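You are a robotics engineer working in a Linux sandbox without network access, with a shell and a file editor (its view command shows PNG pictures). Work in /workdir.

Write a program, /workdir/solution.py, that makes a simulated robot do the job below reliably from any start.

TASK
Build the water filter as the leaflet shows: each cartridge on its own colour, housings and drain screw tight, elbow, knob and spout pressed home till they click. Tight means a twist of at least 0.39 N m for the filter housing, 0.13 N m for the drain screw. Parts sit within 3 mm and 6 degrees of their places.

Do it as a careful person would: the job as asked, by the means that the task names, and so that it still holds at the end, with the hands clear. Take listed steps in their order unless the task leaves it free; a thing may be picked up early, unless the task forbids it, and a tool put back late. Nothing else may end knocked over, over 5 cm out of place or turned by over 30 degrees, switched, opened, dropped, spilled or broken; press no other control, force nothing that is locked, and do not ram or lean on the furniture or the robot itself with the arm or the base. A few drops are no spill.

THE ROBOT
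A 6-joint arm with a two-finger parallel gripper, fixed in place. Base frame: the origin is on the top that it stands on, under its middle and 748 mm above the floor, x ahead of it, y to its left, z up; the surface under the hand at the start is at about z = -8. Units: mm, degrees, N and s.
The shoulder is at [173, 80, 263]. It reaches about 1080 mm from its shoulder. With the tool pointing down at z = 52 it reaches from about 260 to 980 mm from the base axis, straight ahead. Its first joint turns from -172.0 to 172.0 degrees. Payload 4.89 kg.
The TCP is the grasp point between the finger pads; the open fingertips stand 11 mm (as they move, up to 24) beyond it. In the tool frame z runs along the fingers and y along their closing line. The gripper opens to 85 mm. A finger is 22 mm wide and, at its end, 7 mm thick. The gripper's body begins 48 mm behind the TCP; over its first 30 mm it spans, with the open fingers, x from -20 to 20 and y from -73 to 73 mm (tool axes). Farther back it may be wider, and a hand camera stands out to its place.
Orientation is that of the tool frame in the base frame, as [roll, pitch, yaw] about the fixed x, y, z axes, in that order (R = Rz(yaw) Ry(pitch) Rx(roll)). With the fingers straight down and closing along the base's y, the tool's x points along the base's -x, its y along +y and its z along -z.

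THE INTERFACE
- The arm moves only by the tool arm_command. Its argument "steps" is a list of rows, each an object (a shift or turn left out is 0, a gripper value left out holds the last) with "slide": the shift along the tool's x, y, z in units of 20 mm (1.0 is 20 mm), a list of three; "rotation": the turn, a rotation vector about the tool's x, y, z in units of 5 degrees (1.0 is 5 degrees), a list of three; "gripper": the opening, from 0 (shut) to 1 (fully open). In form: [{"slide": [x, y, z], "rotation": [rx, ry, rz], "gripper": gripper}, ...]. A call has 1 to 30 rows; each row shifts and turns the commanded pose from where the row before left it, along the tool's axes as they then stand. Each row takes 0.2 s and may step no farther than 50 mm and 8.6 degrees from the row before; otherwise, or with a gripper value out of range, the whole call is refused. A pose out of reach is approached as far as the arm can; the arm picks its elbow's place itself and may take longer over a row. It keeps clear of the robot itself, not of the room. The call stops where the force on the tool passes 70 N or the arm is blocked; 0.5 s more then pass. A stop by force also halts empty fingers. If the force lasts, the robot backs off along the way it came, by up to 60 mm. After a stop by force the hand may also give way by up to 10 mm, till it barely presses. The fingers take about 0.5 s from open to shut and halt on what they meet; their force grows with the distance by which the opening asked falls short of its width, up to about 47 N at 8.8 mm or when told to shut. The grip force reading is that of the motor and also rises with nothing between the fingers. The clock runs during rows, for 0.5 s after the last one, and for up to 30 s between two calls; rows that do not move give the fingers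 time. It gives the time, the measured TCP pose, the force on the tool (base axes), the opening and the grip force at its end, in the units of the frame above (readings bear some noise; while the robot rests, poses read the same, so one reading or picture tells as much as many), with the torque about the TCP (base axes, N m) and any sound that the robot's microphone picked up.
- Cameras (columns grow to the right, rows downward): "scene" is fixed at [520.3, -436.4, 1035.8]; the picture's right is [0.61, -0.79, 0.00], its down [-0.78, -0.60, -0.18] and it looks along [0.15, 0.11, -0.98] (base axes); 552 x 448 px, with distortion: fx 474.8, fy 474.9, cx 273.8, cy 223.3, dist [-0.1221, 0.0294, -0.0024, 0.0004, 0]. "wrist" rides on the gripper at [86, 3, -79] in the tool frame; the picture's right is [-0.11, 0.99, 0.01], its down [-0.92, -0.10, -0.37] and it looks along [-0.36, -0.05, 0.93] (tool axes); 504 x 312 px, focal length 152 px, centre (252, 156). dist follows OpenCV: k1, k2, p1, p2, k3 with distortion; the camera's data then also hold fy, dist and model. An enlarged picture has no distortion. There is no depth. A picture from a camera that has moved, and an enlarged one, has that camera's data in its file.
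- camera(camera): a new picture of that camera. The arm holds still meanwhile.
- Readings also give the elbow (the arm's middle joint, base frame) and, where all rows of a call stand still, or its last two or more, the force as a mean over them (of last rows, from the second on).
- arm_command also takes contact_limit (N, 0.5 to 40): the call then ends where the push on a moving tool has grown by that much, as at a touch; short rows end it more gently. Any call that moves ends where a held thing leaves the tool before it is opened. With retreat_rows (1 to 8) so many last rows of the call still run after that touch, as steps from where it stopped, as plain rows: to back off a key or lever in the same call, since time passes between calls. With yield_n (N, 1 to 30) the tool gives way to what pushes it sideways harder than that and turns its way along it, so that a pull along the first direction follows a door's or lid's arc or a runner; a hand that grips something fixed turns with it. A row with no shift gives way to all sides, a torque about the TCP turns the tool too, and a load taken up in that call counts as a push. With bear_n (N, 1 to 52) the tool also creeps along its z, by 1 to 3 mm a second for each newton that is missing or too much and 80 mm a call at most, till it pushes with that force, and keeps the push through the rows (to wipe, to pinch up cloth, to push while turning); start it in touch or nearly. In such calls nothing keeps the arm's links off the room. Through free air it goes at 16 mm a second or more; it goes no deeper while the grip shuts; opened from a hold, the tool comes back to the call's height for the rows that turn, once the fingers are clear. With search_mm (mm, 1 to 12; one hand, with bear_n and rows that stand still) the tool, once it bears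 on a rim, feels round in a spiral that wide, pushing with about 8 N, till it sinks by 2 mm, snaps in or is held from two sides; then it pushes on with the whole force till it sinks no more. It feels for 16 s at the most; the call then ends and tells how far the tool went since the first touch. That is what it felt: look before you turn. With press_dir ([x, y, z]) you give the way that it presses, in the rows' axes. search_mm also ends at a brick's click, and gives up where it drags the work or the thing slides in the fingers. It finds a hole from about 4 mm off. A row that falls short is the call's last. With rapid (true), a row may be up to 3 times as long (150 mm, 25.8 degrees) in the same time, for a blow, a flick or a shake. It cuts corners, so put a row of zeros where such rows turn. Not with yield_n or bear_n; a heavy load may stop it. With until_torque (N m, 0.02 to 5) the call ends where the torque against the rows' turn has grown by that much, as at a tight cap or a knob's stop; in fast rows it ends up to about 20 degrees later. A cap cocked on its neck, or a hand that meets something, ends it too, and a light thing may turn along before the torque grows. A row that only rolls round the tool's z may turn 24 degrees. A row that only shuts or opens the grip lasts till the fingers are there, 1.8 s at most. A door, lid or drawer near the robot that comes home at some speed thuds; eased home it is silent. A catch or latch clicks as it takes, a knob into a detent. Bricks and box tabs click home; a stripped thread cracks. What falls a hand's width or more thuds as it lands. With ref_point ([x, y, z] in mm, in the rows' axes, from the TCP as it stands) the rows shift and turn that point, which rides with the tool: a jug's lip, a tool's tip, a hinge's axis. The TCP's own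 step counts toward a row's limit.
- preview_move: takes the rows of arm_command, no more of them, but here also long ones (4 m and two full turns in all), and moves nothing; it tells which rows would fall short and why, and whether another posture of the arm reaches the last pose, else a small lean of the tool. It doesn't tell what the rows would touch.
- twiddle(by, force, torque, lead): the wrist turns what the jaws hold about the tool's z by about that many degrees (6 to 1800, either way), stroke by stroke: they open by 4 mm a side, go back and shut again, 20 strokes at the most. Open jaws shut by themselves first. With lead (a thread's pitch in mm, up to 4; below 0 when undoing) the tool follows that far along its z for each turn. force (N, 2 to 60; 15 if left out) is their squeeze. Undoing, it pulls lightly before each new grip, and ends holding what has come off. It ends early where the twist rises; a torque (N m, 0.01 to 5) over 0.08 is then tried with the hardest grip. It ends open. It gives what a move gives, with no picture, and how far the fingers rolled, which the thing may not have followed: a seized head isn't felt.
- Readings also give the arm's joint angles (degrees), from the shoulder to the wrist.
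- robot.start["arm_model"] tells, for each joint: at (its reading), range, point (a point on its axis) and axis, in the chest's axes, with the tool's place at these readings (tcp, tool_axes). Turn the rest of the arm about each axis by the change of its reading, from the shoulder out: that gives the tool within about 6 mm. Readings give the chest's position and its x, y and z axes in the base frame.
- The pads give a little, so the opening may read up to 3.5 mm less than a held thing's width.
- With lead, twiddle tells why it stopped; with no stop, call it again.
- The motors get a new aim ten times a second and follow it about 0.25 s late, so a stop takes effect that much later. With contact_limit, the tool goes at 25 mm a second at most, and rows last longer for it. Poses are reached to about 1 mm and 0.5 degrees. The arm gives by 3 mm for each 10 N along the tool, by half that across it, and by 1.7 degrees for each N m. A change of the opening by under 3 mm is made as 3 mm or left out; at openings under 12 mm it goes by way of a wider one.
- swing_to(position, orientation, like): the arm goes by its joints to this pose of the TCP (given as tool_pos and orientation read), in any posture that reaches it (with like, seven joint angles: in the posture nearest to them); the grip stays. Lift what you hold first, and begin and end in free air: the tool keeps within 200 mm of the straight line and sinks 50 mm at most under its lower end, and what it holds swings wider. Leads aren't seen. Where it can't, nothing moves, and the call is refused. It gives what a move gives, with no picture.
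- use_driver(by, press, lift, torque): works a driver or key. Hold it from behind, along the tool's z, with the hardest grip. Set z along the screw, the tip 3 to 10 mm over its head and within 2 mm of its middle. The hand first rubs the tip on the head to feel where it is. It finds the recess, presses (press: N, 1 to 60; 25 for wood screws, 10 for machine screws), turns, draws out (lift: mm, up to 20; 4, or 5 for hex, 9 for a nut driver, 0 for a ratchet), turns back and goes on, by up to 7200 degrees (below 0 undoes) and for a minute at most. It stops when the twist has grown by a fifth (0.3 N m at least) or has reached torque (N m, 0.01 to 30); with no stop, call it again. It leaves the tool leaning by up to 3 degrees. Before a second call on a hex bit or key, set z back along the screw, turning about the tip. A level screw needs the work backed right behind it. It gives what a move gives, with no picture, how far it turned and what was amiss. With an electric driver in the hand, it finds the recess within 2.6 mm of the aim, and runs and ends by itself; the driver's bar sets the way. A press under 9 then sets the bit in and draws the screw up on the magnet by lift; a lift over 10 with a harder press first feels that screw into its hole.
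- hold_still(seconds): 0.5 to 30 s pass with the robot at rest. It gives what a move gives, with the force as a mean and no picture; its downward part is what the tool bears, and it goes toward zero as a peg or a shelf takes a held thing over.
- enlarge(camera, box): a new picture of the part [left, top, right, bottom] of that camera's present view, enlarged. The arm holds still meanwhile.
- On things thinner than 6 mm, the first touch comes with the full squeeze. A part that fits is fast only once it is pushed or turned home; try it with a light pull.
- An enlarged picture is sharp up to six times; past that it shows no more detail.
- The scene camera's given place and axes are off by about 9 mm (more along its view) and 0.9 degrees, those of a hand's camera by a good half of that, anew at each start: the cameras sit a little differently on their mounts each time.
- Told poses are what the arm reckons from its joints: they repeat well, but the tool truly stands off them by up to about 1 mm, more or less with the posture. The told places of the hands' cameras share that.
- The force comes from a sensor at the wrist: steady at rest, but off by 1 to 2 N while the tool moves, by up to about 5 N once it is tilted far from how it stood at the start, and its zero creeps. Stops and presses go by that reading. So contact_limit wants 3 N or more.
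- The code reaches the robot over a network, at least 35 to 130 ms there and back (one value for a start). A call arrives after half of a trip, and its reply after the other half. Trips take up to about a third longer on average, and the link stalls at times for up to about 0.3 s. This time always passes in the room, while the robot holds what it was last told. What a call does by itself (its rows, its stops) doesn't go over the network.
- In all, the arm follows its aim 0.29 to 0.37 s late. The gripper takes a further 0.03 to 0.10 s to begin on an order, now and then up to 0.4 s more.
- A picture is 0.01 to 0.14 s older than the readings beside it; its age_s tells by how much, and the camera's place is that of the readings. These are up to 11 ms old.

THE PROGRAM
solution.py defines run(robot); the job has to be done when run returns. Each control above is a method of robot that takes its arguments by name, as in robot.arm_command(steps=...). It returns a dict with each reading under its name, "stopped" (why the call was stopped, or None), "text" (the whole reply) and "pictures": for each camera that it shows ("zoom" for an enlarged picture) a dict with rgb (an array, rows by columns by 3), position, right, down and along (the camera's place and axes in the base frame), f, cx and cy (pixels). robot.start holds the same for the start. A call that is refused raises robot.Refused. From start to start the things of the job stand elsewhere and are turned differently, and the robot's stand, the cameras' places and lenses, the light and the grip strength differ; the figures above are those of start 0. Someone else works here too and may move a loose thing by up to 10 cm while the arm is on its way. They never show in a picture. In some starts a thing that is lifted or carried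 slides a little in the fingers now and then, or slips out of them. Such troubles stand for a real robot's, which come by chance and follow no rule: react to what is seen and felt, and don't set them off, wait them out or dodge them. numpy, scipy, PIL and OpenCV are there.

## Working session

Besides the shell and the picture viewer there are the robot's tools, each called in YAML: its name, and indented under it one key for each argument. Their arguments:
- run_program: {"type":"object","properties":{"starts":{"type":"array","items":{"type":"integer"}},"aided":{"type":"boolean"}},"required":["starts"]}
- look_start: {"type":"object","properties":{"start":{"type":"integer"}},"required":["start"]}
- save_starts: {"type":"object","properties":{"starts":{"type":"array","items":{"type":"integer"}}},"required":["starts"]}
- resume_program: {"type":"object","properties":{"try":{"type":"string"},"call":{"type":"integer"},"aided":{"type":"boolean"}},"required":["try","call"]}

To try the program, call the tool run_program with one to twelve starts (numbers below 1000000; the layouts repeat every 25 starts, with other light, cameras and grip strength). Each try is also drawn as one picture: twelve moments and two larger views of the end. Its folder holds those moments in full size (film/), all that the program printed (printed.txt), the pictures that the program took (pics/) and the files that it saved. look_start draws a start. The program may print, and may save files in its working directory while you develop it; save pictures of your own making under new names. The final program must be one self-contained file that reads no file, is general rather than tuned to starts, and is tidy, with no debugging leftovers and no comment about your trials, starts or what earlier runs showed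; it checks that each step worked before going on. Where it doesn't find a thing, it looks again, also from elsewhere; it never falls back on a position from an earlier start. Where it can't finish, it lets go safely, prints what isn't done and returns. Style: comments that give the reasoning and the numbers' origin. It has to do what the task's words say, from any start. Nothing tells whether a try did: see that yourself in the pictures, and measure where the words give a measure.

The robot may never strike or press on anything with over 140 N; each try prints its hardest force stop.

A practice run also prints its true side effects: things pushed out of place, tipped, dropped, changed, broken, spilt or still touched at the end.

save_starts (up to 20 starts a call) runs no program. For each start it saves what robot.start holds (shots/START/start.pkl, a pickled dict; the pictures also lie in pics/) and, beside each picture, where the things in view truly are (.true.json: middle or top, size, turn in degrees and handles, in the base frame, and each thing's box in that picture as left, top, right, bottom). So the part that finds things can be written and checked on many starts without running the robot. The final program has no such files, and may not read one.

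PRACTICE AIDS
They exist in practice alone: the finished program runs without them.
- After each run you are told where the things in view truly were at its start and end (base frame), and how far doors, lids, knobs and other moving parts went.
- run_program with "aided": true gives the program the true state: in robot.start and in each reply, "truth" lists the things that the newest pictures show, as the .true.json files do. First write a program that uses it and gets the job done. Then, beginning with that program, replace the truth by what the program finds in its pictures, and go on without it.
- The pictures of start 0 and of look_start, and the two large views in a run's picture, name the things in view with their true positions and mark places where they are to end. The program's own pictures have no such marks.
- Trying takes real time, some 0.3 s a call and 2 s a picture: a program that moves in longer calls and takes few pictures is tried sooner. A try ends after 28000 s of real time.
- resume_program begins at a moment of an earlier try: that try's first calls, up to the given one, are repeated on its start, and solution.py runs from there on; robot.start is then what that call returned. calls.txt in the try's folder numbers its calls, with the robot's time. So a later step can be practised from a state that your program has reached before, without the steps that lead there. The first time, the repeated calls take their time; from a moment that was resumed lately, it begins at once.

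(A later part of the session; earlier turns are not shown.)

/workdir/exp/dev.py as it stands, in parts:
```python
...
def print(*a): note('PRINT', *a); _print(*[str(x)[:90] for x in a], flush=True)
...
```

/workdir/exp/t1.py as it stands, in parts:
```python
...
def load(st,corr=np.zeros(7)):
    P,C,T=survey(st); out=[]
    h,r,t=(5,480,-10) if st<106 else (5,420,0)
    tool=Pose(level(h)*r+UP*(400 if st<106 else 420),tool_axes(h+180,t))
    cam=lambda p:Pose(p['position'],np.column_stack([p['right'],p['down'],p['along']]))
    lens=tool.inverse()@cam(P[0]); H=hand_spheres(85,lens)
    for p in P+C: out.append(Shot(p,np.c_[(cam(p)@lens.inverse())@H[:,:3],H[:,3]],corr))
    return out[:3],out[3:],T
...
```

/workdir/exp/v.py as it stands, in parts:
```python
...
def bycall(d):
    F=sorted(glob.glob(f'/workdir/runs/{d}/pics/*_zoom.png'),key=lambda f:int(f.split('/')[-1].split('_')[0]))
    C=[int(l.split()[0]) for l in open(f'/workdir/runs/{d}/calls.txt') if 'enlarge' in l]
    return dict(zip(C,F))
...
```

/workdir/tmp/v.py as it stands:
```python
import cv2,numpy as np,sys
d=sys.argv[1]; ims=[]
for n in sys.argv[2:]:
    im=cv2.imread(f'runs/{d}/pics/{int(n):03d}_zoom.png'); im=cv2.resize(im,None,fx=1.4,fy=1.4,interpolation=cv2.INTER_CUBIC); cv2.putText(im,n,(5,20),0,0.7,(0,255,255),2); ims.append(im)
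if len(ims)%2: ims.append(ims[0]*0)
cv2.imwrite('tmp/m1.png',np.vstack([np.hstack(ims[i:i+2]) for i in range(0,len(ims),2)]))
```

run_program:
  starts: [328,329,330,331,332,333,334,335,347,349]

```text
start 328: the program ran to its end; ended at 1492 s after 1167 calls; force stops 0; side effects: none; picture: runs/086_start328/film.png
truly, at the start (base frame, mm): filter base middle [689.0, -191.0, 23.0], turned 125.0 degrees; seal ring middle [476.0, -231.0, 12.0], turned 140.0 degrees; core tube middle [687.0, -531.0, 58.0], turned -8.0 degrees; sediment cartridge middle [440.0, -337.0, 46.0], turned -135.0 degrees; seal ring middle [522.0, -311.0, 12.0], turned -49.0 degrees; core tube middle [750.0, -492.0, 58.0], turned 141.0 degrees; carbon cartridge middle [560.0, 8.0, 46.0], turned -53.0 degrees; seal ring middle [567.0, -384.0, 12.0], turned -63.0 degrees; core tube middle [813.0, -452.0, 58.0], turned -99.0 degrees; resin cartridge middle [587.0, 64.0, 46.0], turned 154.0 degrees; filter housing middle [333.0, -313.0, 27.0], turned -4.0 degrees; filter housing middle [418.0, -120.0, 27.0], turned -51.0 degrees; filter housing middle [453.0, 90.0, 27.0], turned -30.0 degrees; inlet elbow middle [898.0, -518.0, 5.0], turned 60.0 degrees; drain screw middle [510.0, -438.0, 11.0], turned -41.0 degrees; flow knob middle [844.0, -521.0, 13.0], turned 141.0 degrees
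truly, at the end (base frame, mm): filter base middle [689.0, -190.0, 23.0], turned 125.0 degrees; seal ring middle [718.0, -280.0, 32.0], turned -163.0 degrees; sediment cartridge middle [718.0, -279.0, 90.0], turned -107.0 degrees; seal ring middle [666.0, -206.0, 32.0], turned 29.0 degrees; carbon cartridge middle [667.0, -206.0, 90.0], turned -103.0 degrees; seal ring middle [615.0, -132.0, 32.0], turned -30.0 degrees; resin cartridge middle [614.0, -132.0, 90.0], turned 127.0 degrees; filter housing middle [615.0, -132.0, 100.0], turned -154.0 degrees; filter housing middle [666.0, -206.0, 100.0], turned -154.0 degrees; filter housing middle [718.0, -280.0, 100.0], turned -153.0 degrees; inlet elbow middle [800.0, -267.0, 50.0], turned 124.0 degrees; drain screw middle [754.0, -200.0, 44.0], turned -42.0 degrees; flow knob middle [702.0, -126.0, 46.0], turned 34.0 degrees; filter spout middle [680.0, -52.0, 106.0], turned 124.0 degrees
seal ring: the jaws missed it
elbow: the jaws missed it
The water filter is built.

start 329: the program ran to its end; ended at 1325 s after 950 calls; force stops 0; side effects: none; picture: runs/086_start329/film.png
truly, at the start (base frame, mm): filter base middle [629.0, -283.0, 17.0], turned -48.0 degrees; seal ring middle [471.0, -328.0, 9.0], turned 165.0 degrees; core tube middle [749.0, -581.0, 52.0], turned 1.0 degrees; sediment cartridge middle [660.0, -155.0, 40.0], turned -103.0 degrees; seal ring middle [541.0, -396.0, 9.0], turned 143.0 degrees; core tube middle [802.0, -530.0, 52.0], turned 75.0 degrees; carbon cartridge middle [500.0, -493.0, 40.0], turned -16.0 degrees; seal ring middle [611.0, -454.0, 9.0], turned -54.0 degrees; core tube middle [854.0, -480.0, 52.0], turned 13.0 degrees; resin cartridge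 middle [780.0, -236.0, 40.0], turned 168.0 degrees; filter housing middle [271.0, -147.0, 22.0], turned -32.0 degrees; filter housing middle [338.0, -397.0, 22.0], turned 145.0 degrees; filter housing middle [513.0, 39.0, 22.0], turned -10.0 degrees; inlet elbow middle [924.0, -503.0, 1.0], turned -78.0 degrees; drain screw middle [704.0, -443.0, 6.0], turned 127.0 degrees; flow knob middle [650.0, -659.0, 8.0], turned -139.0 degrees
truly, at the end (base frame, mm): filter base middle [631.0, -280.0, 17.0], turned -51.0 degrees; seal ring middle [597.0, -194.0, 26.0], turned 176.0 degrees; sediment cartridge middle [597.0, -194.0, 84.0], turned -115.0 degrees; seal ring middle [707.0, -332.0, 26.0], turned 156.0 degrees; carbon cartridge middle [653.0, -262.0, 84.0], turned 18.0 degrees; seal ring middle [652.0, -263.0, 26.0], turned -71.0 degrees; resin cartridge middle [708.0, -331.0, 84.0], turned 152.0 degrees; filter housing middle [597.0, -194.0, 93.0], turned 47.0 degrees; filter housing middle [708.0, -331.0, 93.0], turned 129.0 degrees; filter housing middle [652.0, -263.0, 93.0], turned 44.0 degrees; inlet elbow middle [517.0, -212.0, 44.0], turned -51.0 degrees; drain screw middle [567.0, -274.0, 38.0], turned 87.0 degrees; flow knob middle [622.0, -343.0, 40.0], turned -52.0 degrees; filter spout middle [649.0, -415.0, 99.0], turned -50.0 degrees; seal rest middle [539.0, -392.0, -1.0], turned -42.0 degrees
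The water filter is built.

start 330: the program ran to its end; ended at 3302 s after 2421 calls; force stops 0; side effects: none; picture: runs/086_start330/film.png
truly, at the start (base frame, mm): filter base middle [661.0, -167.0, 21.0], turned -38.0 degrees; seal ring middle [524.0, -260.0, 13.0], turned 133.0 degrees; core tube middle [825.0, -446.0, 53.0], turned 62.0 degrees; sediment cartridge middle [473.0, -319.0, 42.0], turned -72.0 degrees; seal ring middle [604.0, -314.0, 13.0], turned -30.0 degrees; core tube middle [869.0, -394.0, 53.0], turned -6.0 degrees; carbon cartridge middle [439.0, -89.0, 42.0], turned 26.0 degrees; seal ring middle [679.0, -363.0, 13.0], turned 123.0 degrees; core tube middle [912.0, -341.0, 53.0], turned 39.0 degrees; resin cartridge middle [651.0, -21.0, 42.0], turned -99.0 degrees; filter housing middle [495.0, -13.0, 25.0], turned -128.0 degrees; filter housing middle [430.0, 122.0, 25.0], turned 105.0 degrees; filter housing middle [348.0, -251.0, 25.0], turned -132.0 degrees; inlet elbow middle [844.0, -225.0, 5.0], turned 92.0 degrees; drain screw middle [796.0, -130.0, 10.0], turned -18.0 degrees; flow knob middle [983.0, -367.0, 12.0], turned -151.0 degrees
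truly, at the end (base frame, mm): filter base middle [661.0, -167.0, 21.0], turned -38.0 degrees; seal ring middle [612.0, -96.0, 29.0], turned 180.0 degrees; sediment cartridge middle [612.0, -96.0, 83.0], turned -57.0 degrees; seal ring middle [742.0, -198.0, 29.0], turned -32.0 degrees; carbon cartridge middle [676.0, -148.0, 83.0], turned 26.0 degrees; resin cartridge middle [743.0, -199.0, 83.0], turned -116.0 degrees; filter housing middle [677.0, -147.0, 92.0], turned -128.0 degrees; filter housing middle [742.0, -198.0, 92.0], turned -110.0 degrees; filter housing middle [612.0, -96.0, 92.0], turned -128.0 degrees; inlet elbow middle [542.0, -130.0, 46.0], turned -36.0 degrees; drain screw middle [602.0, -176.0, 40.0], turned -46.0 degrees; flow knob middle [1011.0, -300.0, 10.0], turned 155.0 degrees; filter spout middle [953.0, -262.0, 72.0], turned 95.0 degrees
elbow: it has slipped out of the jaws
elbow: it has slipped out of the jaws
knob: the jaws missed it
knob: the jaws missed it
knob: the jaws missed it
knob: it has shifted
The work ends here: Trouble("the knob can't be fitted")
Not fitted: spout, knob

start 331: the program ran to its end; ended at 1498 s after 1116 calls; force stops 0; side effects: none; picture: runs/086_start331/film.png
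truly, at the start (base frame, mm): filter base middle [659.0, -181.0, 18.0], turned -36.0 degrees; seal ring middle [554.0, -277.0, 8.0], turned 165.0 degrees; core tube middle [868.0, -564.0, 54.0], turned 113.0 degrees; sediment cartridge middle [539.0, -383.0, 41.0], turned 67.0 degrees; seal ring middle [636.0, -328.0, 8.0], turned 160.0 degrees; core tube middle [909.0, -503.0, 54.0], turned -80.0 degrees; carbon cartridge middle [661.0, 107.0, 41.0], turned -113.0 degrees; seal ring middle [717.0, -373.0, 8.0], turned 144.0 degrees; core tube middle [949.0, -442.0, 54.0], turned -14.0 degrees; resin cartridge middle [558.0, 30.0, 42.0], turned -56.0 degrees; filter housing middle [380.0, -102.0, 23.0], turned -66.0 degrees; filter housing middle [501.0, -65.0, 23.0], turned 50.0 degrees; filter housing middle [737.0, -48.0, 23.0], turned 128.0 degrees; inlet elbow middle [822.0, -159.0, 2.0], turned -14.0 degrees; drain screw middle [456.0, -274.0, 7.0], turned -13.0 degrees; flow knob middle [765.0, -471.0, 8.0], turned -150.0 degrees
truly, at the end (base frame, mm): filter base middle [660.0, -180.0, 18.0], turned -36.0 degrees; seal ring middle [675.0, -158.0, 27.0], turned 166.0 degrees; sediment cartridge middle [603.0, -106.0, 86.0], turned 85.0 degrees; seal ring middle [749.0, -211.0, 27.0], turned 140.0 degrees; carbon cartridge middle [677.0, -158.0, 86.0], turned -136.0 degrees; seal ring middle [603.0, -106.0, 27.0], turned 144.0 degrees; resin cartridge middle [749.0, -210.0, 86.0], turned -80.0 degrees; filter housing middle [603.0, -106.0, 95.0], turned -60.0 degrees; filter housing middle [676.0, -158.0, 95.0], turned -60.0 degrees; filter housing middle [748.0, -210.0, 95.0], turned 59.0 degrees; inlet elbow middle [530.0, -145.0, 46.0], turned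 -36.0 degrees; drain screw middle [596.0, -192.0, 40.0], turned 32.0 degrees; flow knob middle [668.0, -245.0, 42.0], turned 144.0 degrees; filter spout middle [713.0, -307.0, 101.0], turned -37.0 degrees
core tube: it has slipped out of the jaws
core tube: the jaws missed it
The water filter is built.

start 332: the program ran to its end; ended at 1358 s after 1207 calls; force stops 0; side effects: none; picture: runs/086_start332/film.png
truly, at the start (base frame, mm): filter base middle [674.0, -119.0, 18.0], turned 130.0 degrees; seal ring middle [537.0, -217.0, 8.0], turned -76.0 degrees; core tube middle [801.0, -383.0, 53.0], turned 104.0 degrees; sediment cartridge middle [385.0, 22.0, 41.0], turned 37.0 degrees; seal ring middle [581.0, -295.0, 8.0], turned 133.0 degrees; core tube middle [849.0, -329.0, 53.0], turned -102.0 degrees; carbon cartridge middle [533.0, 87.0, 41.0], turned 120.0 degrees; seal ring middle [635.0, -366.0, 8.0], turned -67.0 degrees; core tube middle [897.0, -274.0, 53.0], turned -146.0 degrees; resin cartridge middle [369.0, -177.0, 41.0], turned -94.0 degrees; filter housing middle [266.0, -62.0, 22.0], turned -130.0 degrees; filter housing middle [464.0, -36.0, 23.0], turned -81.0 degrees; inlet elbow middle [981.0, -323.0, 2.0], turned -108.0 degrees; drain screw middle [915.0, -368.0, 7.0], turned -141.0 degrees; flow knob middle [729.0, -433.0, 8.0], turned 9.0 degrees; filter spout middle [942.0, -191.0, 72.0], turned 94.0 degrees
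truly, at the end (base frame, mm): filter base middle [675.0, -121.0, 18.0], turned 130.0 degrees; seal ring middle [598.0, -70.0, 27.0], turned -30.0 degrees; sediment cartridge middle [711.0, -206.0, 84.0], turned 31.0 degrees; seal ring middle [710.0, -206.0, 27.0], turned 166.0 degrees; carbon cartridge middle [654.0, -138.0, 84.0], turned 90.0 degrees; seal ring middle [654.0, -138.0, 27.0], turned -35.0 degrees; resin cartridge middle [598.0, -70.0, 84.0], turned -54.0 degrees; filter housing middle [598.0, -71.0, 94.0], turned -177.0 degrees; filter housing middle [654.0, -138.0, 94.0], turned 170.0 degrees; filter housing middle [711.0, -206.0, 94.0], turned -116.0 degrees; inlet elbow middle [791.0, -185.0, 45.0], turned 133.0 degrees; drain screw middle [739.0, -125.0, 39.0], turned -170.0 degrees; flow knob middle [682.0, -57.0, 41.0], turned 85.0 degrees; filter spout middle [654.0, 13.0, 100.0], turned 131.0 degrees
elbow: it has slipped out of the jaws
The water filter is built.

start 333: the program ran to its end; ended at 1710 s after 1320 calls; force stops 0; side effects: none; picture: runs/086_start333/film.png
truly, at the start (base frame, mm): filter base middle [613.0, -139.0, 21.0], turned 158.0 degrees; seal ring middle [429.0, -210.0, 13.0], turned -30.0 degrees; core tube middle [847.0, -412.0, 52.0], turned -43.0 degrees; sediment cartridge middle [623.0, -6.0, 41.0], turned 23.0 degrees; seal ring middle [513.0, -259.0, 13.0], turned -43.0 degrees; core tube middle [890.0, -363.0, 52.0], turned 99.0 degrees; carbon cartridge middle [287.0, -305.0, 41.0], turned -134.0 degrees; seal ring middle [582.0, -310.0, 13.0], turned 144.0 degrees; core tube middle [933.0, -314.0, 52.0], turned 122.0 degrees; resin cartridge middle [442.0, -309.0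, 41.0], turned 150.0 degrees; filter housing middle [414.0, -36.0, 25.0], turned -110.0 degrees; filter housing middle [342.0, 16.0, 25.0], turned 43.0 degrees; filter housing middle [518.0, 48.0, 25.0], turned -83.0 degrees; inlet elbow middle [687.0, -39.0, 6.0], turned 71.0 degrees; drain screw middle [778.0, -89.0, 11.0], turned -173.0 degrees; flow knob middle [627.0, -498.0, 12.0], turned 3.0 degrees
truly, at the end (base frame, mm): filter base middle [611.0, -140.0, 21.0], turned 157.0 degrees; seal ring middle [528.0, -132.0, 29.0], turned -26.0 degrees; sediment cartridge middle [675.0, -193.0, 81.0], turned 10.0 degrees; carbon cartridge middle [603.0, -163.0, 81.0], turned -96.0 degrees; seal ring middle [602.0, -163.0, 29.0], turned 143.0 degrees; resin cartridge middle [529.0, -132.0, 81.0], turned 176.0 degrees; filter housing middle [602.0, -163.0, 89.0], turned 174.0 degrees; filter housing middle [529.0, -132.0, 89.0], turned 155.0 degrees; filter housing middle [675.0, -193.0, 89.0], turned -84.0 degrees; inlet elbow middle [731.0, -145.0, 45.0], turned 158.0 degrees; drain screw middle [664.0, -117.0, 40.0], turned -8.0 degrees; flow knob middle [591.0, -86.0, 41.0], turned -113.0 degrees; filter spout middle [540.0, -41.0, 94.0], turned 157.0 degrees
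The water filter is built.

start 334: the program ran to its end; ended at 1377 s after 1117 calls; force stops 0; side effects: none; picture: runs/086_start334/film.png
truly, at the start (base frame, mm): filter base middle [636.0, -275.0, 14.0], turned -37.0 degrees; seal ring middle [485.0, -301.0, 6.0], turned -66.0 degrees; core tube middle [752.0, -521.0, 46.0], turned 13.0 degrees; sediment cartridge middle [529.0, -42.0, 35.0], turned 92.0 degrees; seal ring middle [530.0, -379.0, 6.0], turned -61.0 degrees; core tube middle [803.0, -477.0, 46.0], turned -171.0 degrees; carbon cartridge middle [656.0, -76.0, 35.0], turned -72.0 degrees; seal ring middle [584.0, -449.0, 6.0], turned -43.0 degrees; core tube middle [854.0, -434.0, 46.0], turned 112.0 degrees; resin cartridge middle [517.0, -152.0, 35.0], turned 13.0 degrees; filter housing middle [365.0, -195.0, 18.0], turned 163.0 degrees; filter housing middle [380.0, -26.0, 18.0], turned -81.0 degrees; filter housing middle [495.0, 70.0, 18.0], turned 141.0 degrees; inlet elbow middle [690.0, -507.0, -1.0], turned -126.0 degrees; drain screw middle [891.0, -484.0, 4.0], turned 166.0 degrees; flow knob middle [810.0, -277.0, 6.0], turned 141.0 degrees
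truly, at the end (base frame, mm): filter base middle [637.0, -276.0, 14.0], turned -38.0 degrees; sediment cartridge middle [588.0, -206.0, 76.0], turned 83.0 degrees; seal ring middle [716.0, -308.0, 22.0], turned -46.0 degrees; carbon cartridge middle [652.0, -257.0, 76.0], turned -81.0 degrees; seal ring middle [653.0, -256.0, 22.0], turned -12.0 degrees; resin cartridge middle [716.0, -307.0, 76.0], turned 15.0 degrees; filter housing middle [653.0, -257.0, 84.0], turned -37.0 degrees; filter housing middle [588.0, -206.0, 84.0], turned 55.0 degrees; filter housing middle [717.0, -307.0, 84.0], turned 158.0 degrees; inlet elbow middle [520.0, -239.0, 39.0], turned -37.0 degrees; drain screw middle [578.0, -285.0, 33.0], turned 24.0 degrees; flow knob middle [642.0, -336.0, 35.0], turned -128.0 degrees; filter spout middle [681.0, -394.0, 90.0], turned -37.0 degrees; seal rest middle [534.0, -376.0, -3.0], turned -56.0 degrees
The water filter is built.

start 335: the program ran to its end; ended at 1201 s after 1188 calls; force stops 0; side effects: none; picture: runs/086_start335/film.png
truly, at the start (base frame, mm): filter base middle [666.0, -172.0, 20.0], turned -24.0 degrees; seal ring middle [408.0, -155.0, 14.0], turned 176.0 degrees; core tube middle [815.0, -377.0, 52.0], turned -175.0 degrees; sediment cartridge middle [556.0, -12.0, 41.0], turned -63.0 degrees; seal ring middle [487.0, -210.0, 14.0], turned -48.0 degrees; core tube middle [867.0, -338.0, 52.0], turned -166.0 degrees; carbon cartridge middle [471.0, -10.0, 41.0], turned 62.0 degrees; seal ring middle [570.0, -263.0, 14.0], turned 124.0 degrees; core tube middle [918.0, -298.0, 52.0], turned -179.0 degrees; resin cartridge middle [301.0, -272.0, 41.0], turned -158.0 degrees;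 filter housing middle [328.0, -27.0, 25.0], turned -115.0 degrees; filter housing middle [402.0, 134.0, 25.0], turned 136.0 degrees; filter housing middle [560.0, 181.0, 24.0], turned 137.0 degrees; inlet elbow middle [800.0, -519.0, 5.0], turned 139.0 degrees; drain screw middle [944.0, -345.0, 10.0], turned 141.0 degrees; flow knob middle [877.0, -442.0, 12.0], turned -164.0 degrees
truly, at the end (base frame, mm): filter base middle [667.0, -172.0, 20.0], turned -25.0 degrees; seal ring middle [606.0, -117.0, 28.0], turned 179.0 degrees; sediment cartridge middle [605.0, -118.0, 80.0], turned -77.0 degrees; seal ring middle [677.0, -151.0, 28.0], turned -54.0 degrees; carbon cartridge middle [677.0, -151.0, 80.0], turned 51.0 degrees; seal ring middle [749.0, -183.0, 28.0], turned 116.0 degrees; resin cartridge middle [749.0, -184.0, 80.0], turned -120.0 degrees; filter housing middle [605.0, -117.0, 88.0], turned -120.0 degrees; filter housing middle [677.0, -150.0, 88.0], turned -102.0 degrees; filter housing middle [749.0, -184.0, 88.0], turned 5.0 degrees; inlet elbow middle [548.0, -164.0, 45.0], turned -24.0 degrees; drain screw middle [614.0, -194.0, 39.0], turned 116.0 degrees; flow knob middle [686.0, -227.0, 41.0], turned -68.0 degrees; filter spout middle [737.0, -274.0, 94.0], turned -22.0 degrees; seal rest middle [489.0, -212.0, 5.0], turned -37.0 degrees
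The water filter is built.

start 347: the program ran to its end; ended at 1298 s after 994 calls; force stops 0; side effects: none; picture: runs/086_start347/film.png
truly, at the start (base frame, mm): filter base middle [734.0, -202.0, 21.0], turned -38.0 degrees; seal ring middle [549.0, -233.0, 11.0], turned -22.0 degrees; core tube middle [832.0, -470.0, 55.0], turned 166.0 degrees; sediment cartridge middle [474.0, 47.0, 43.0], turned -109.0 degrees; seal ring middle [616.0, -283.0, 11.0], turned 115.0 degrees; core tube middle [892.0, -430.0, 55.0], turned 115.0 degrees; carbon cartridge middle [611.0, 192.0, 43.0], turned -128.0 degrees; seal ring middle [682.0, -332.0, 11.0], turned 156.0 degrees; core tube middle [953.0, -391.0, 55.0], turned -63.0 degrees; resin cartridge middle [669.0, 32.0, 43.0], turned 119.0 degrees; filter housing middle [389.0, -221.0, 25.0], turned 29.0 degrees; filter housing middle [542.0, -9.0, 25.0], turned -121.0 degrees; filter housing middle [748.0, -55.0, 25.0], turned 146.0 degrees; inlet elbow middle [621.0, -379.0, 4.0], turned -6.0 degrees; drain screw middle [965.0, -499.0, 9.0], turned -78.0 degrees; flow knob middle [884.0, -287.0, 11.0], turned -152.0 degrees
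truly, at the end (base frame, mm): filter base middle [736.0, -201.0, 21.0], turned -39.0 degrees; seal ring middle [685.0, -126.0, 29.0], turned -9.0 degrees; sediment cartridge middle [684.0, -126.0, 87.0], turned -121.0 degrees; seal ring middle [821.0, -236.0, 29.0], turned 107.0 degrees; carbon cartridge middle [752.0, -181.0, 87.0], turned -167.0 degrees; seal ring middle [753.0, -181.0, 29.0], turned 151.0 degrees; resin cartridge middle [821.0, -236.0, 87.0], turned 94.0 degrees; filter housing middle [753.0, -181.0, 96.0], turned 123.0 degrees; filter housing middle [685.0, -126.0, 96.0], turned 107.0 degrees; filter housing middle [821.0, -236.0, 96.0], turned -148.0 degrees; inlet elbow middle [611.0, -160.0, 48.0], turned -38.0 degrees; drain screw middle [673.0, -210.0, 41.0], turned -23.0 degrees; flow knob middle [741.0, -265.0, 44.0], turned -173.0 degrees; filter spout middle [782.0, -329.0, 102.0], turned -37.0 degrees; seal rest middle [614.0, -282.0, 2.0], turned -37.0 degrees
housing: the jaws missed it
The water filter is built.

start 349: the program ran to its end; ended at 1437 s after 1105 calls; force stops 0; side effects: none; picture: runs/086_start349/film.png
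truly, at the start (base frame, mm): filter base middle [672.0, -302.0, 22.0], turned -54.0 degrees; seal ring middle [490.0, -330.0, 14.0], turned 128.0 degrees; core tube middle [797.0, -616.0, 57.0], turned -144.0 degrees; sediment cartridge middle [671.0, -89.0, 45.0], turned -123.0 degrees; seal ring middle [557.0, -391.0, 14.0], turned -36.0 degrees; core tube middle [844.0, -561.0, 57.0], turned 154.0 degrees; carbon cartridge middle [604.0, 5.0, 45.0], turned -33.0 degrees; seal ring middle [619.0, -458.0, 14.0], turned 141.0 degrees; core tube middle [890.0, -506.0, 57.0], turned -92.0 degrees; resin cartridge middle [422.0, 39.0, 45.0], turned -104.0 degrees; filter housing middle [308.0, -299.0, 27.0], turned -171.0 degrees; filter housing middle [414.0, -158.0, 27.0], turned -30.0 degrees; filter housing middle [568.0, -137.0, 27.0], turned 24.0 degrees; inlet elbow middle [553.0, -501.0, 6.0], turned -55.0 degrees; drain screw middle [524.0, -448.0, 11.0], turned 41.0 degrees; flow knob middle [672.0, -598.0, 13.0], turned 61.0 degrees
truly, at the end (base frame, mm): filter base middle [669.0, -301.0, 22.0], turned -54.0 degrees; seal ring middle [640.0, -215.0, 31.0], turned 146.0 degrees; sediment cartridge middle [639.0, -214.0, 88.0], turned -133.0 degrees; seal ring middle [743.0, -355.0, 31.0], turned -21.0 degrees; carbon cartridge middle [691.0, -285.0, 88.0], turned -43.0 degrees; seal ring middle [691.0, -284.0, 31.0], turned 159.0 degrees; resin cartridge middle [742.0, -355.0, 88.0], turned -135.0 degrees; filter housing middle [691.0, -285.0, 98.0], turned -137.0 degrees; filter housing middle [742.0, -356.0, 98.0], turned -121.0 degrees; filter housing middle [639.0, -214.0, 98.0], turned 164.0 degrees; inlet elbow middle [559.0, -229.0, 49.0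], turned -53.0 degrees; drain screw middle [606.0, -293.0, 43.0], turned 81.0 degrees; flow knob middle [658.0, -363.0, 45.0], turned 171.0 degrees; filter spout middle [680.0, -435.0, 103.0], turned -56.0 degrees
seal ring: it has slipped out of the jaws
housing: it is not where it was
The water filter is built.
```

```bash
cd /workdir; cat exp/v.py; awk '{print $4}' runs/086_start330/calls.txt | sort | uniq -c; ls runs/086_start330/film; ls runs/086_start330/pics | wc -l
```

```text
"v.py run call call ... -> tmp/m1.png with the zoom pictures taken at these calls"
import cv2,numpy as np,sys,glob
def bycall(d):
    F=sorted(glob.glob(f'/workdir/runs/{d}/pics/*_zoom.png'),key=lambda f:int(f.split('/')[-1].split('_')[0]))
    C=[int(l.split()[0]) for l in open(f'/workdir/runs/{d}/calls.txt') if 'enlarge' in l]
    return dict(zip(C,F))
if __name__=='__main__':
    M=bycall(sys.argv[1]); ims=[]
    for n in sys.argv[2:]:
        n=min(M,key=lambda c:abs(c-int(n))); im=cv2.imread(M[n]); cv2.putText(im,str(n),(5,20),0,0.6,(0,255,255),2); ims.append(im)
    k=2 if len(ims)<5 else 3
    while len(ims)%k: ims.append(ims[0]*0)
    cv2.imwrite('tmp/m1.png',np.vstack([np.hstack(ims[i:i+k]) for i in range(0,len(ims),k)]))
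    909 arm_command
    736 enlarge
    776 preview_move
00_0s.png
01_79s.png
02_180s.png
03_279s.png
04_437s.png
05_848s.png
06_1044s.png
07_1448s.png
08_1783s.png
09_2193s.png
10_2993s.png
11_3302s.png
1476
```

View /workdir/runs/086_start330/film.png

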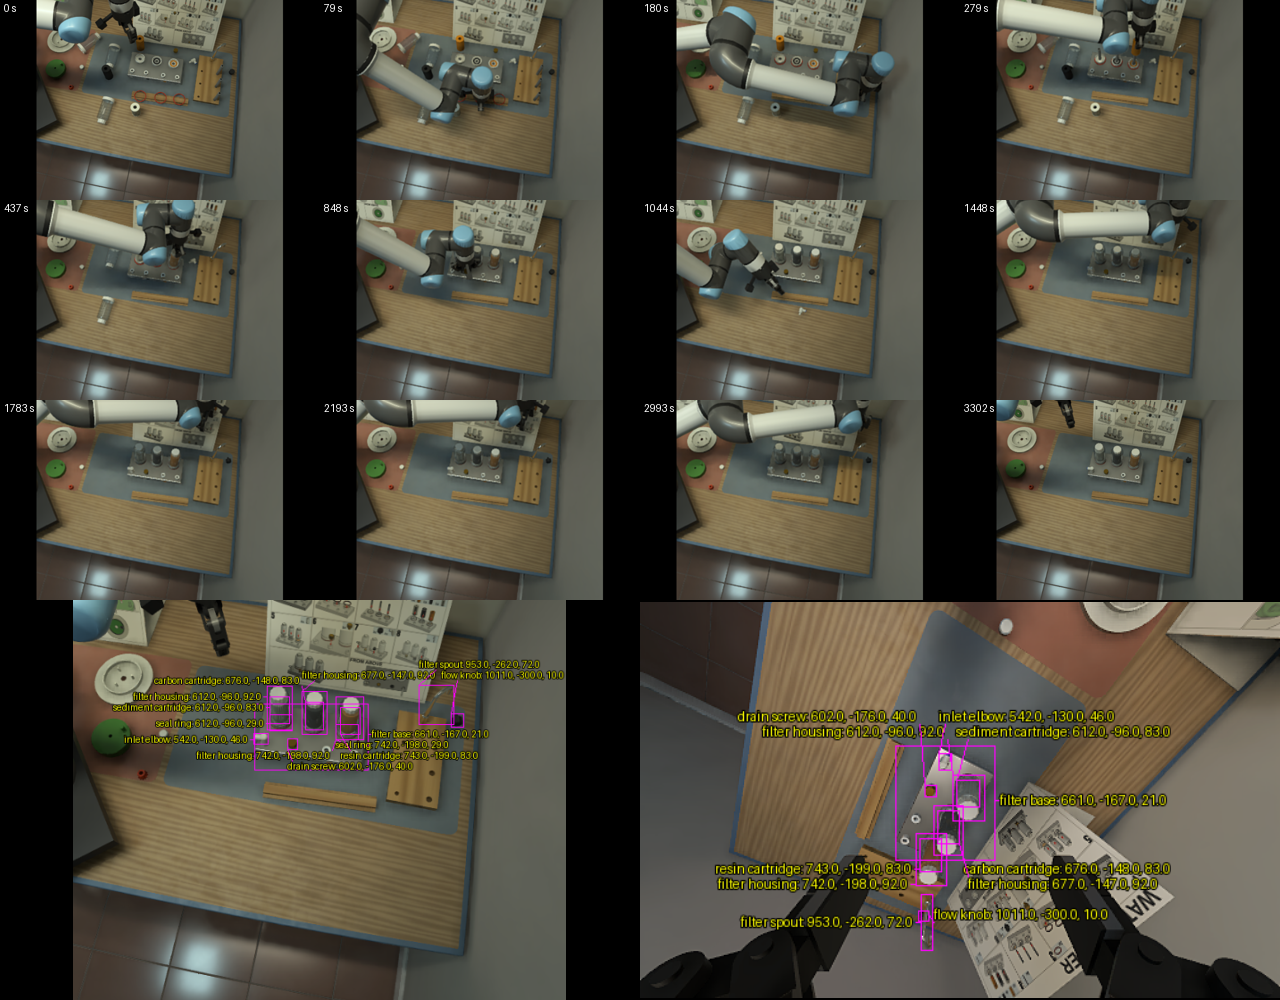

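```bash
cd /workdir && cat > tmp/c1.py <<'E'
import sys,json,numpy as np; sys.path.append('exp')
from v import bycall
M=bycall('086_start330'); T={int(l.split()[0]):float(l.split()[1]) for l in open('runs/086_start330/calls.txt')}
last=None
for c,f in M.items():
    if 1150<T[c]<2100:
        j=json.load(open(f[:-3]+'json')); p=np.round(j['position'])
        if last is None or np.abs(p-last).max()>1: print(c,int(T[c]),p.astype(int).tolist(),end=' | ')
        last=p
E
python3 tmp/c1.py; ls runs | grep -E "start(5|105|205|230|255|280|305|330)$"
```

```text
013_start105
017_start205
020_start205
031_start230
032_start255
048_start255
049_start255
050_start255
051_start255
052_start230
052_start255
052_start280
054_start255
058_start255
059_start305
086_start330Traceback (most recent call last):
  File "/workdir/tmp/c1.py", line 2, in <module>
    from v import bycall
  File "/workdir/tmp/v.py", line 2, in <module>
    d=sys.argv[1]; ims=[]
      ~~~~~~~~^^^
IndexError: list index out of range
```

```bash
cd /workdir && mv tmp/c1.py exp/c1.py && python3 exp/c1.py
```

```text
1004 1157 [512, -167, 239] | 1009 1165 [479, -178, 212] | 1021 1183 [477, -177, 211] | 1024 1190 [866, -342, 159] | 1038 1208 [854, -334, 310] | 1041 1211 [880, -229, 169] | 1044 1215 [854, -249, 305] | 1048 1221 [763, -535, 378] | 1051 1224 [960, -342, 334] | 1055 1227 [930, -334, 226] | 1058 1230 [1022, -150, 288] | 1067 1243 [996, -314, 244] | 1083 1267 [946, -352, 324] | 1086 1269 [967, -152, 288] | 1095 1289 [910, -375, 139] | 1110 1314 [872, -317, 304] | 1113 1317 [928, -186, 189] | 1116 1322 [864, -234, 302] | 1119 1324 [799, -376, 263] | 1122 1327 [871, -120, 258] | 1125 1330 [928, -185, 189] | 1130 1339 [937, -352, 226] | 1136 1348 [970, -151, 290] | 1139 1353 [938, -352, 225] | 1142 1356 [970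, -150, 289] | 1149 1385 [865, -395, 161] | 1161 1404 [866, -269, 288] | 1164 1408 [921, -423, 288] | 1167 1412 [944, -180, 310] | 1170 1415 [895, -410, 285] | 1173 1418 [771, -371, 219] | 1176 1429 [846, -279, 288] | 1179 1433 [932, -398, 208] | 1183 1437 [935, -282, 244] | 1186 1440 [990, -183, 274] | 1189 1443 [941, -276, 291] | 1195 1450 [969, -318, 270] | 1198 1453 [859, -130, 335] | 1201 1458 [931, -225, 259] | 1204 1460 [1038, -187, 379] | 1207 1468 [369, 87, 512] | 1218 1472 [645, -62, 489] | 1229 1476 [578, -341, 480] | 1240 1480 [303, -226, 509] | 1251 1514 [928, -252, 225] | 1254 1516 [811, -357, 268] | 1257 1519 [909, -229, 296] | 1260 1521 [823, -357, 256] | 1263 1529 [966, -174, 259] | 1266 1532 [1009, -214, 286] | 1270 1539 [818, -173, 236] | 1273 1541 [771, -6, 289] | 1278 1551 [129, -263, 220] | 1302 1555 [95, -373, 163] | 1306 1565 [754, -225, 284] | 1310 1569 [869, -103, 258] | 1317 1599 [864, -394, 160] | 1329 1619 [867, -269, 288] | 1332 1622 [875, -422, 265] | 1335 1626 [898, -409, 286] | 1338 1628 [945, -181, 309] | 1341 1630 [966, -216, 322] | 1345 1641 [970, -245, 323] | 1349 1644 [933, -397, 209] | 1354 1670 [864, -394, 161] | 1366 1690 [864, -268, 287] | 1369 1693 [923, -421, 288] | 1372 1696 [896, -409, 286] | 1375 1699 [965, -215, 322] | 1379 1701 [895, -91, 407] | 1382 1709 [971, -244, 324] | 1386 1712 [932, -396, 209] | 1392 1739 [865, -393, 161] | 1404 1758 [867, -269, 288] | 1407 1760 [874, -422, 264] | 1410 1765 [944, -181, 310] | 1413 1768 [897, -409, 286] | 1419 1780 [909, -429, 278] | 1422 1782 [955, -206, 302] | 1425 1787 [956, -264, 206] | 1428 1789 [1003, -159, 328] | 1431 1793 [993, -188, 274] | 1434 1795 [939, -287, 244] | 1437 1799 [921, -231, 274] | 1440 1802 [886, -382, 228] | 1443 1806 [976, -197, 288] | 1446 1808 [922, -297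, 257] | 1449 1813 [870, -369, 275] | 1452 1815 [948, -284, 306] | 1455 1823 [368, 88, 510] | 1466 1827 [645, -64, 489] | 1477 1832 [578, -340, 480] | 1488 1836 [304, -226, 509] | 1499 1870 [930, -251, 220] | 1502 1872 [816, -356, 264] | 1505 1875 [800, -181, 240] | 1508 1878 [674, -3, 266] | 1513 1884 [914, -236, 181] | 1518 1893 [1057, -253, 292] | 1521 1898 [1008, -275, 233] | 1524 1901 [1041, -168, 353] | 1527 1906 [1007, -207, 286] | 1536 1940 [864, -393, 160] | 1547 1958 [866, -267, 288] | 1550 1962 [923, -420, 287] | 1553 1965 [898, -409, 286] | 1556 1968 [950, -189, 450] | 1559 1972 [774, -371, 219] | 1562 1976 [854, -364, 288] | 1565 1978 [950, -208, 311] | 1569 1987 [934, -397, 209] | 1573 1991 [950, -207, 311] | 1577 1999 [933, -397, 210] | 1581 2002 [950, -210, 312] | 1584 2006 [928, -291, 259] | 1587 2008 [1007, -204, 289] | 1590 2014 [937, -284, 235] | 1593 2016 [1020, -200, 357] | 1596 2020 [962, -250, 224] | 1602 2030 [370, 88, 510] | 1613 2034 [644, -62, 490] | 1624 2039 [579, -341, 480] | 1635 2043 [304, -226, 511] | 1646 2076 [932, -252, 220] | 1649 2079 [816, -357, 265] | 1652 2082 [764, -172, 255] | 1656 2087 [619, -39, 239] | 1659 2094 [967, -242, 232] | 1662 2095 [968, -240, 232] | 
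```

```bash
cd /workdir && cmp solution.py tmp/clean_086.py && echo SAME && wc solution.py && python3 exp/lint.py; ls runs | tail -12; cat runs/086_start330/printed.txt; cat exp/v.py; cat exp/c1.py
```

```text
SAME
  2638  17653 139731 solution.py
unused in red_scores {'_solids'}
unused def run
never read {'_'} undefined set()
attrs never read set()
long [] trailing [] 2639
084_start324
085_start324
086_start328
086_start329
086_start330
086_start331
086_start332
086_start333
086_start334
086_start335
086_start347
086_start349
elbow: it has slipped out of the jaws
elbow: it has slipped out of the jaws
knob: the jaws missed it
knob: the jaws missed it
knob: the jaws missed it
knob: it has shifted
The work ends here: Trouble("the knob can't be fitted")
Not fitted: spout, knob
"v.py run call call ... -> tmp/m1.png with the zoom pictures taken at these calls"
import cv2,numpy as np,sys,glob
def bycall(d):
    F=sorted(glob.glob(f'/workdir/runs/{d}/pics/*_zoom.png'),key=lambda f:int(f.split('/')[-1].split('_')[0]))
    C=[int(l.split()[0]) for l in open(f'/workdir/runs/{d}/calls.txt') if 'enlarge' in l]
    return dict(zip(C,F))
if __name__=='__main__':
    M=bycall(sys.argv[1]); ims=[]
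    for n in sys.argv[2:]:
        n=min(M,key=lambda c:abs(c-int(n))); im=cv2.imread(M[n]); cv2.putText(im,str(n),(5,20),0,0.6,(0,255,255),2); ims.append(im)
    k=2 if len(ims)<5 else 3
    while len(ims)%k: ims.append(ims[0]*0)
    cv2.imwrite('tmp/m1.png',np.vstack([np.hstack(ims[i:i+k]) for i in range(0,len(ims),k)]))
import sys,json,numpy as np; sys.path.append('exp')
from v import bycall
M=bycall('086_start330'); T={int(l.split()[0]):float(l.split()[1]) for l in open('runs/086_start330/calls.txt')}
last=None
for c,f in M.items():
    if 1150<T[c]<2100:
        j=json.load(open(f[:-3]+'json')); p=np.round(j['position'])
        if last is None or np.abs(p-last).max()>1: print(c,int(T[c]),p.astype(int).tolist(),end=' | ')
        last=p
```

```bash
cd /workdir && sed -n 1015,1160p runs/086_start330/calls.txt | cut -c1-220
```

```text
1015 1174.2 s arm_command
1016 1175.7 s arm_command
1017 1177.3 s arm_command
1018 1178.8 s arm_command
1019 1180.0 s arm_command
1020 1183.3 s arm_command
1021 1183.4 s enlarge
1022 1183.8 s preview_move
1023 1190.0 s arm_command
1024 1190.0 s enlarge
1025 1191.4 s arm_command
1026 1195.9 s arm_command
1027 1197.3 s arm_command
1028 1198.6 s arm_command
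1029 1200.2 s arm_command
1030 1201.4 s arm_command
1031 1202.7 s arm_command
1032 1205.5 s arm_command
1033 1205.6 s preview_move
1034 1205.7 s preview_move
1035 1205.8 s preview_move
1036 1205.9 s preview_move
1037 1208.5 s arm_command
1038 1208.6 s enlarge
1039 1208.7 s preview_move
1040 1211.1 s arm_command
1041 1211.2 s enlarge
1042 1212.9 s preview_move
1043 1215.1 s arm_command
1044 1215.2 s enlarge
1045 1215.3 s preview_move
1046 1215.5 s preview_move
1047 1221.5 s arm_command
1048 1221.6 s enlarge
1049 1221.7 s preview_move
1050 1224.5 s arm_command
1051 1224.6 s enlarge
1052 1224.6 s enlarge
1053 1225.6 s preview_move
1054 1227.5 s arm_command
1055 1227.6 s enlarge
1056 1227.9 s preview_move
1057 1230.6 s arm_command
1058 1230.7 s enlarge
1059 1235.2 s preview_move
1060 1235.3 s preview_move
1061 1236.9 s arm_command
1062 1237.0 s preview_move
1063 1237.1 s preview_move
1064 1237.2 s preview_move
1065 1237.3 s preview_move
1066 1243.1 s arm_command
1067 1243.2 s enlarge
1068 1244.4 s arm_command
1069 1249.2 s arm_command
1070 1250.5 s arm_command
1071 1252.6 s arm_command
1072 1254.1 s arm_command
1073 1255.2 s arm_command
1074 1256.6 s arm_command
1075 1258.8 s arm_command
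1076 1258.9 s preview_move
1077 1259.0 s preview_move
1078 1259.1 s preview_move
1079 1259.2 s preview_move
1080 1259.3 s preview_move
1081 1266.1 s arm_command
1082 1267.4 s arm_command
1083 1267.5 s enlarge
1084 1267.7 s preview_move
1085 1269.8 s arm_command
1086 1269.9 s enlarge
1087 1273.3 s preview_move
1088 1273.4 s preview_move
1089 1278.1 s arm_command
1090 1278.2 s preview_move
1091 1278.3 s preview_move
1092 1278.4 s preview_move
1093 1285.2 s arm_command
1094 1289.1 s arm_command
1095 1289.2 s enlarge
1096 1290.5 s arm_command
1097 1295.3 s arm_command
1098 1296.7 s arm_command
1099 1298.7 s arm_command
1100 1300.0 s arm_command
1101 1301.2 s arm_command
1102 1302.5 s arm_command
1103 1307.5 s arm_command
1104 1307.6 s preview_move
1105 1307.7 s preview_move
1106 1307.8 s preview_move
1107 1307.9 s preview_move
1108 1312.7 s arm_command
1109 1314.2 s arm_command
1110 1314.3 s enlarge
1111 1314.5 s preview_move
1112 1317.8 s arm_command
1113 1317.9 s enlarge
1114 1319.6 s preview_move
1115 1322.0 s arm_command
1116 1322.1 s enlarge
1117 1322.3 s preview_move
1118 1324.4 s arm_command
1119 1324.5 s enlarge
1120 1324.7 s preview_move
1121 1327.2 s arm_command
1122 1327.3 s enlarge
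1123 1328.3 s preview_move
1124 1330.2 s arm_command
1125 1330.3 s enlarge
1126 1330.5 s preview_move
1127 1330.6 s preview_move
1128 1337.3 s arm_command
1129 1338.9 s arm_command
1130 1339.0 s enlarge
1131 1343.7 s preview_move
1132 1345.0 s arm_command
1133 1345.1 s enlarge
1134 1345.3 s preview_move
1135 1348.0 s arm_command
1136 1348.1 s enlarge
1137 1350.5 s preview_move
1138 1353.0 s arm_command
1139 1353.1 s enlarge
1140 1353.3 s preview_move
1141 1356.0 s arm_command
1142 1356.1 s enlarge
1143 1374.2 s preview_move
1144 1374.3 s preview_move
1145 1374.4 s preview_move
1146 1374.6 s preview_move
1147 1381.3 s arm_command
1148 1384.9 s arm_command
1149 1385.0 s enlarge
1150 1386.9 s arm_command
1151 1391.3 s arm_command
1152 1392.6 s arm_command
1153 1394.6 s arm_command
1154 1395.5 s arm_command
1155 1396.7 s arm_command
1156 1398.9 s arm_command
1157 1399.0 s preview_move
1158 1399.1 s preview_move
1159 1402.7 s arm_command
1160 1404.5 s arm_command
```

```bash
cd /workdir && python3 exp/v.py 086_start330 1024 1041 1067 1086 1095 1122 1149 1317 1536 && ls runs/086_start330 && python3 exp/c1.py
```

```text
calls.txt
film
film.png
pics
printed.txt
solution.py
1004 1157 [512, -167, 239] | 1009 1165 [479, -178, 212] | 1021 1183 [477, -177, 211] | 1024 1190 [866, -342, 159] | 1038 1208 [854, -334, 310] | 1041 1211 [880, -229, 169] | 1044 1215 [854, -249, 305] | 1048 1221 [763, -535, 378] | 1051 1224 [960, -342, 334] | 1055 1227 [930, -334, 226] | 1058 1230 [1022, -150, 288] | 1067 1243 [996, -314, 244] | 1083 1267 [946, -352, 324] | 1086 1269 [967, -152, 288] | 1095 1289 [910, -375, 139] | 1110 1314 [872, -317, 304] | 1113 1317 [928, -186, 189] | 1116 1322 [864, -234, 302] | 1119 1324 [799, -376, 263] | 1122 1327 [871, -120, 258] | 1125 1330 [928, -185, 189] | 1130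 1339 [937, -352, 226] | 1136 1348 [970, -151, 290] | 1139 1353 [938, -352, 225] | 1142 1356 [970, -150, 289] | 1149 1385 [865, -395, 161] | 1161 1404 [866, -269, 288] | 1164 1408 [921, -423, 288] | 1167 1412 [944, -180, 310] | 1170 1415 [895, -410, 285] | 1173 1418 [771, -371, 219] | 1176 1429 [846, -279, 288] | 1179 1433 [932, -398, 208] | 1183 1437 [935, -282, 244] | 1186 1440 [990, -183, 274] | 1189 1443 [941, -276, 291] | 1195 1450 [969, -318, 270] | 1198 1453 [859, -130, 335] | 1201 1458 [931, -225, 259] | 1204 1460 [1038, -187, 379] | 1207 1468 [369, 87, 512] | 1218 1472 [645, -62, 489] | 1229 1476 [578, -341, 480] | 1240 1480 [303, -226, 509] | 1251 1514 [928, -252, 225] | 1254 1516 [811, -357, 268] | 1257 1519 [909, -229, 296] | 1260 1521 [823, -357, 256] | 1263 1529 [966, -174, 259] | 1266 1532 [1009, -214, 286] | 1270 1539 [818, -173, 236] | 1273 1541 [771, -6, 289] | 1278 1551 [129, -263, 220] | 1302 1555 [95, -373, 163] | 1306 1565 [754, -225, 284] | 1310 1569 [869, -103, 258] | 1317 1599 [864, -394, 160] | 1329 1619 [867, -269, 288] | 1332 1622 [875, -422, 265] | 1335 1626 [898, -409, 286] | 1338 1628 [945, -181, 309] | 1341 1630 [966, -216, 322] | 1345 1641 [970, -245, 323] | 1349 1644 [933, -397, 209] | 1354 1670 [864, -394, 161] | 1366 1690 [864, -268, 287] | 1369 1693 [923, -421, 288] | 1372 1696 [896, -409, 286] | 1375 1699 [965, -215, 322] | 1379 1701 [895, -91, 407] | 1382 1709 [971, -244, 324] | 1386 1712 [932, -396, 209] | 1392 1739 [865, -393, 161] | 1404 1758 [867, -269, 288] | 1407 1760 [874, -422, 264] | 1410 1765 [944, -181, 310] | 1413 1768 [897, -409, 286] | 1419 1780 [909, -429, 278] | 1422 1782 [955, -206, 302] | 1425 1787 [956, -264, 206] | 1428 1789 [1003, -159, 328] | 1431 1793 [993, -188, 274] | 1434 1795 [939, -287, 244] | 1437 1799 [921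, -231, 274] | 1440 1802 [886, -382, 228] | 1443 1806 [976, -197, 288] | 1446 1808 [922, -297, 257] | 1449 1813 [870, -369, 275] | 1452 1815 [948, -284, 306] | 1455 1823 [368, 88, 510] | 1466 1827 [645, -64, 489] | 1477 1832 [578, -340, 480] | 1488 1836 [304, -226, 509] | 1499 1870 [930, -251, 220] | 1502 1872 [816, -356, 264] | 1505 1875 [800, -181, 240] | 1508 1878 [674, -3, 266] | 1513 1884 [914, -236, 181] | 1518 1893 [1057, -253, 292] | 1521 1898 [1008, -275, 233] | 1524 1901 [1041, -168, 353] | 1527 1906 [1007, -207, 286] | 1536 1940 [864, -393, 160] | 1547 1958 [866, -267, 288] | 1550 1962 [923, -420, 287] | 1553 1965 [898, -409, 286] | 1556 1968 [950, -189, 450] | 1559 1972 [774, -371, 219] | 1562 1976 [854, -364, 288] | 1565 1978 [950, -208, 311] | 1569 1987 [934, -397, 209] | 1573 1991 [950, -207, 311] | 1577 1999 [933, -397, 210] | 1581 2002 [950, -210, 312] | 1584 2006 [928, -291, 259] | 1587 2008 [1007, -204, 289] | 1590 2014 [937, -284, 235] | 1593 2016 [1020, -200, 357] | 1596 2020 [962, -250, 224] | 1602 2030 [370, 88, 510] | 1613 2034 [644, -62, 490] | 1624 2039 [579, -341, 480] | 1635 2043 [304, -226, 511] | 1646 2076 [932, -252, 220] | 1649 2079 [816, -357, 265] | 1652 2082 [764, -172, 255] | 1656 2087 [619, -39, 239] | 1659 2094 [967, -242, 232] | 1662 2095 [968, -240, 232] | 
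```

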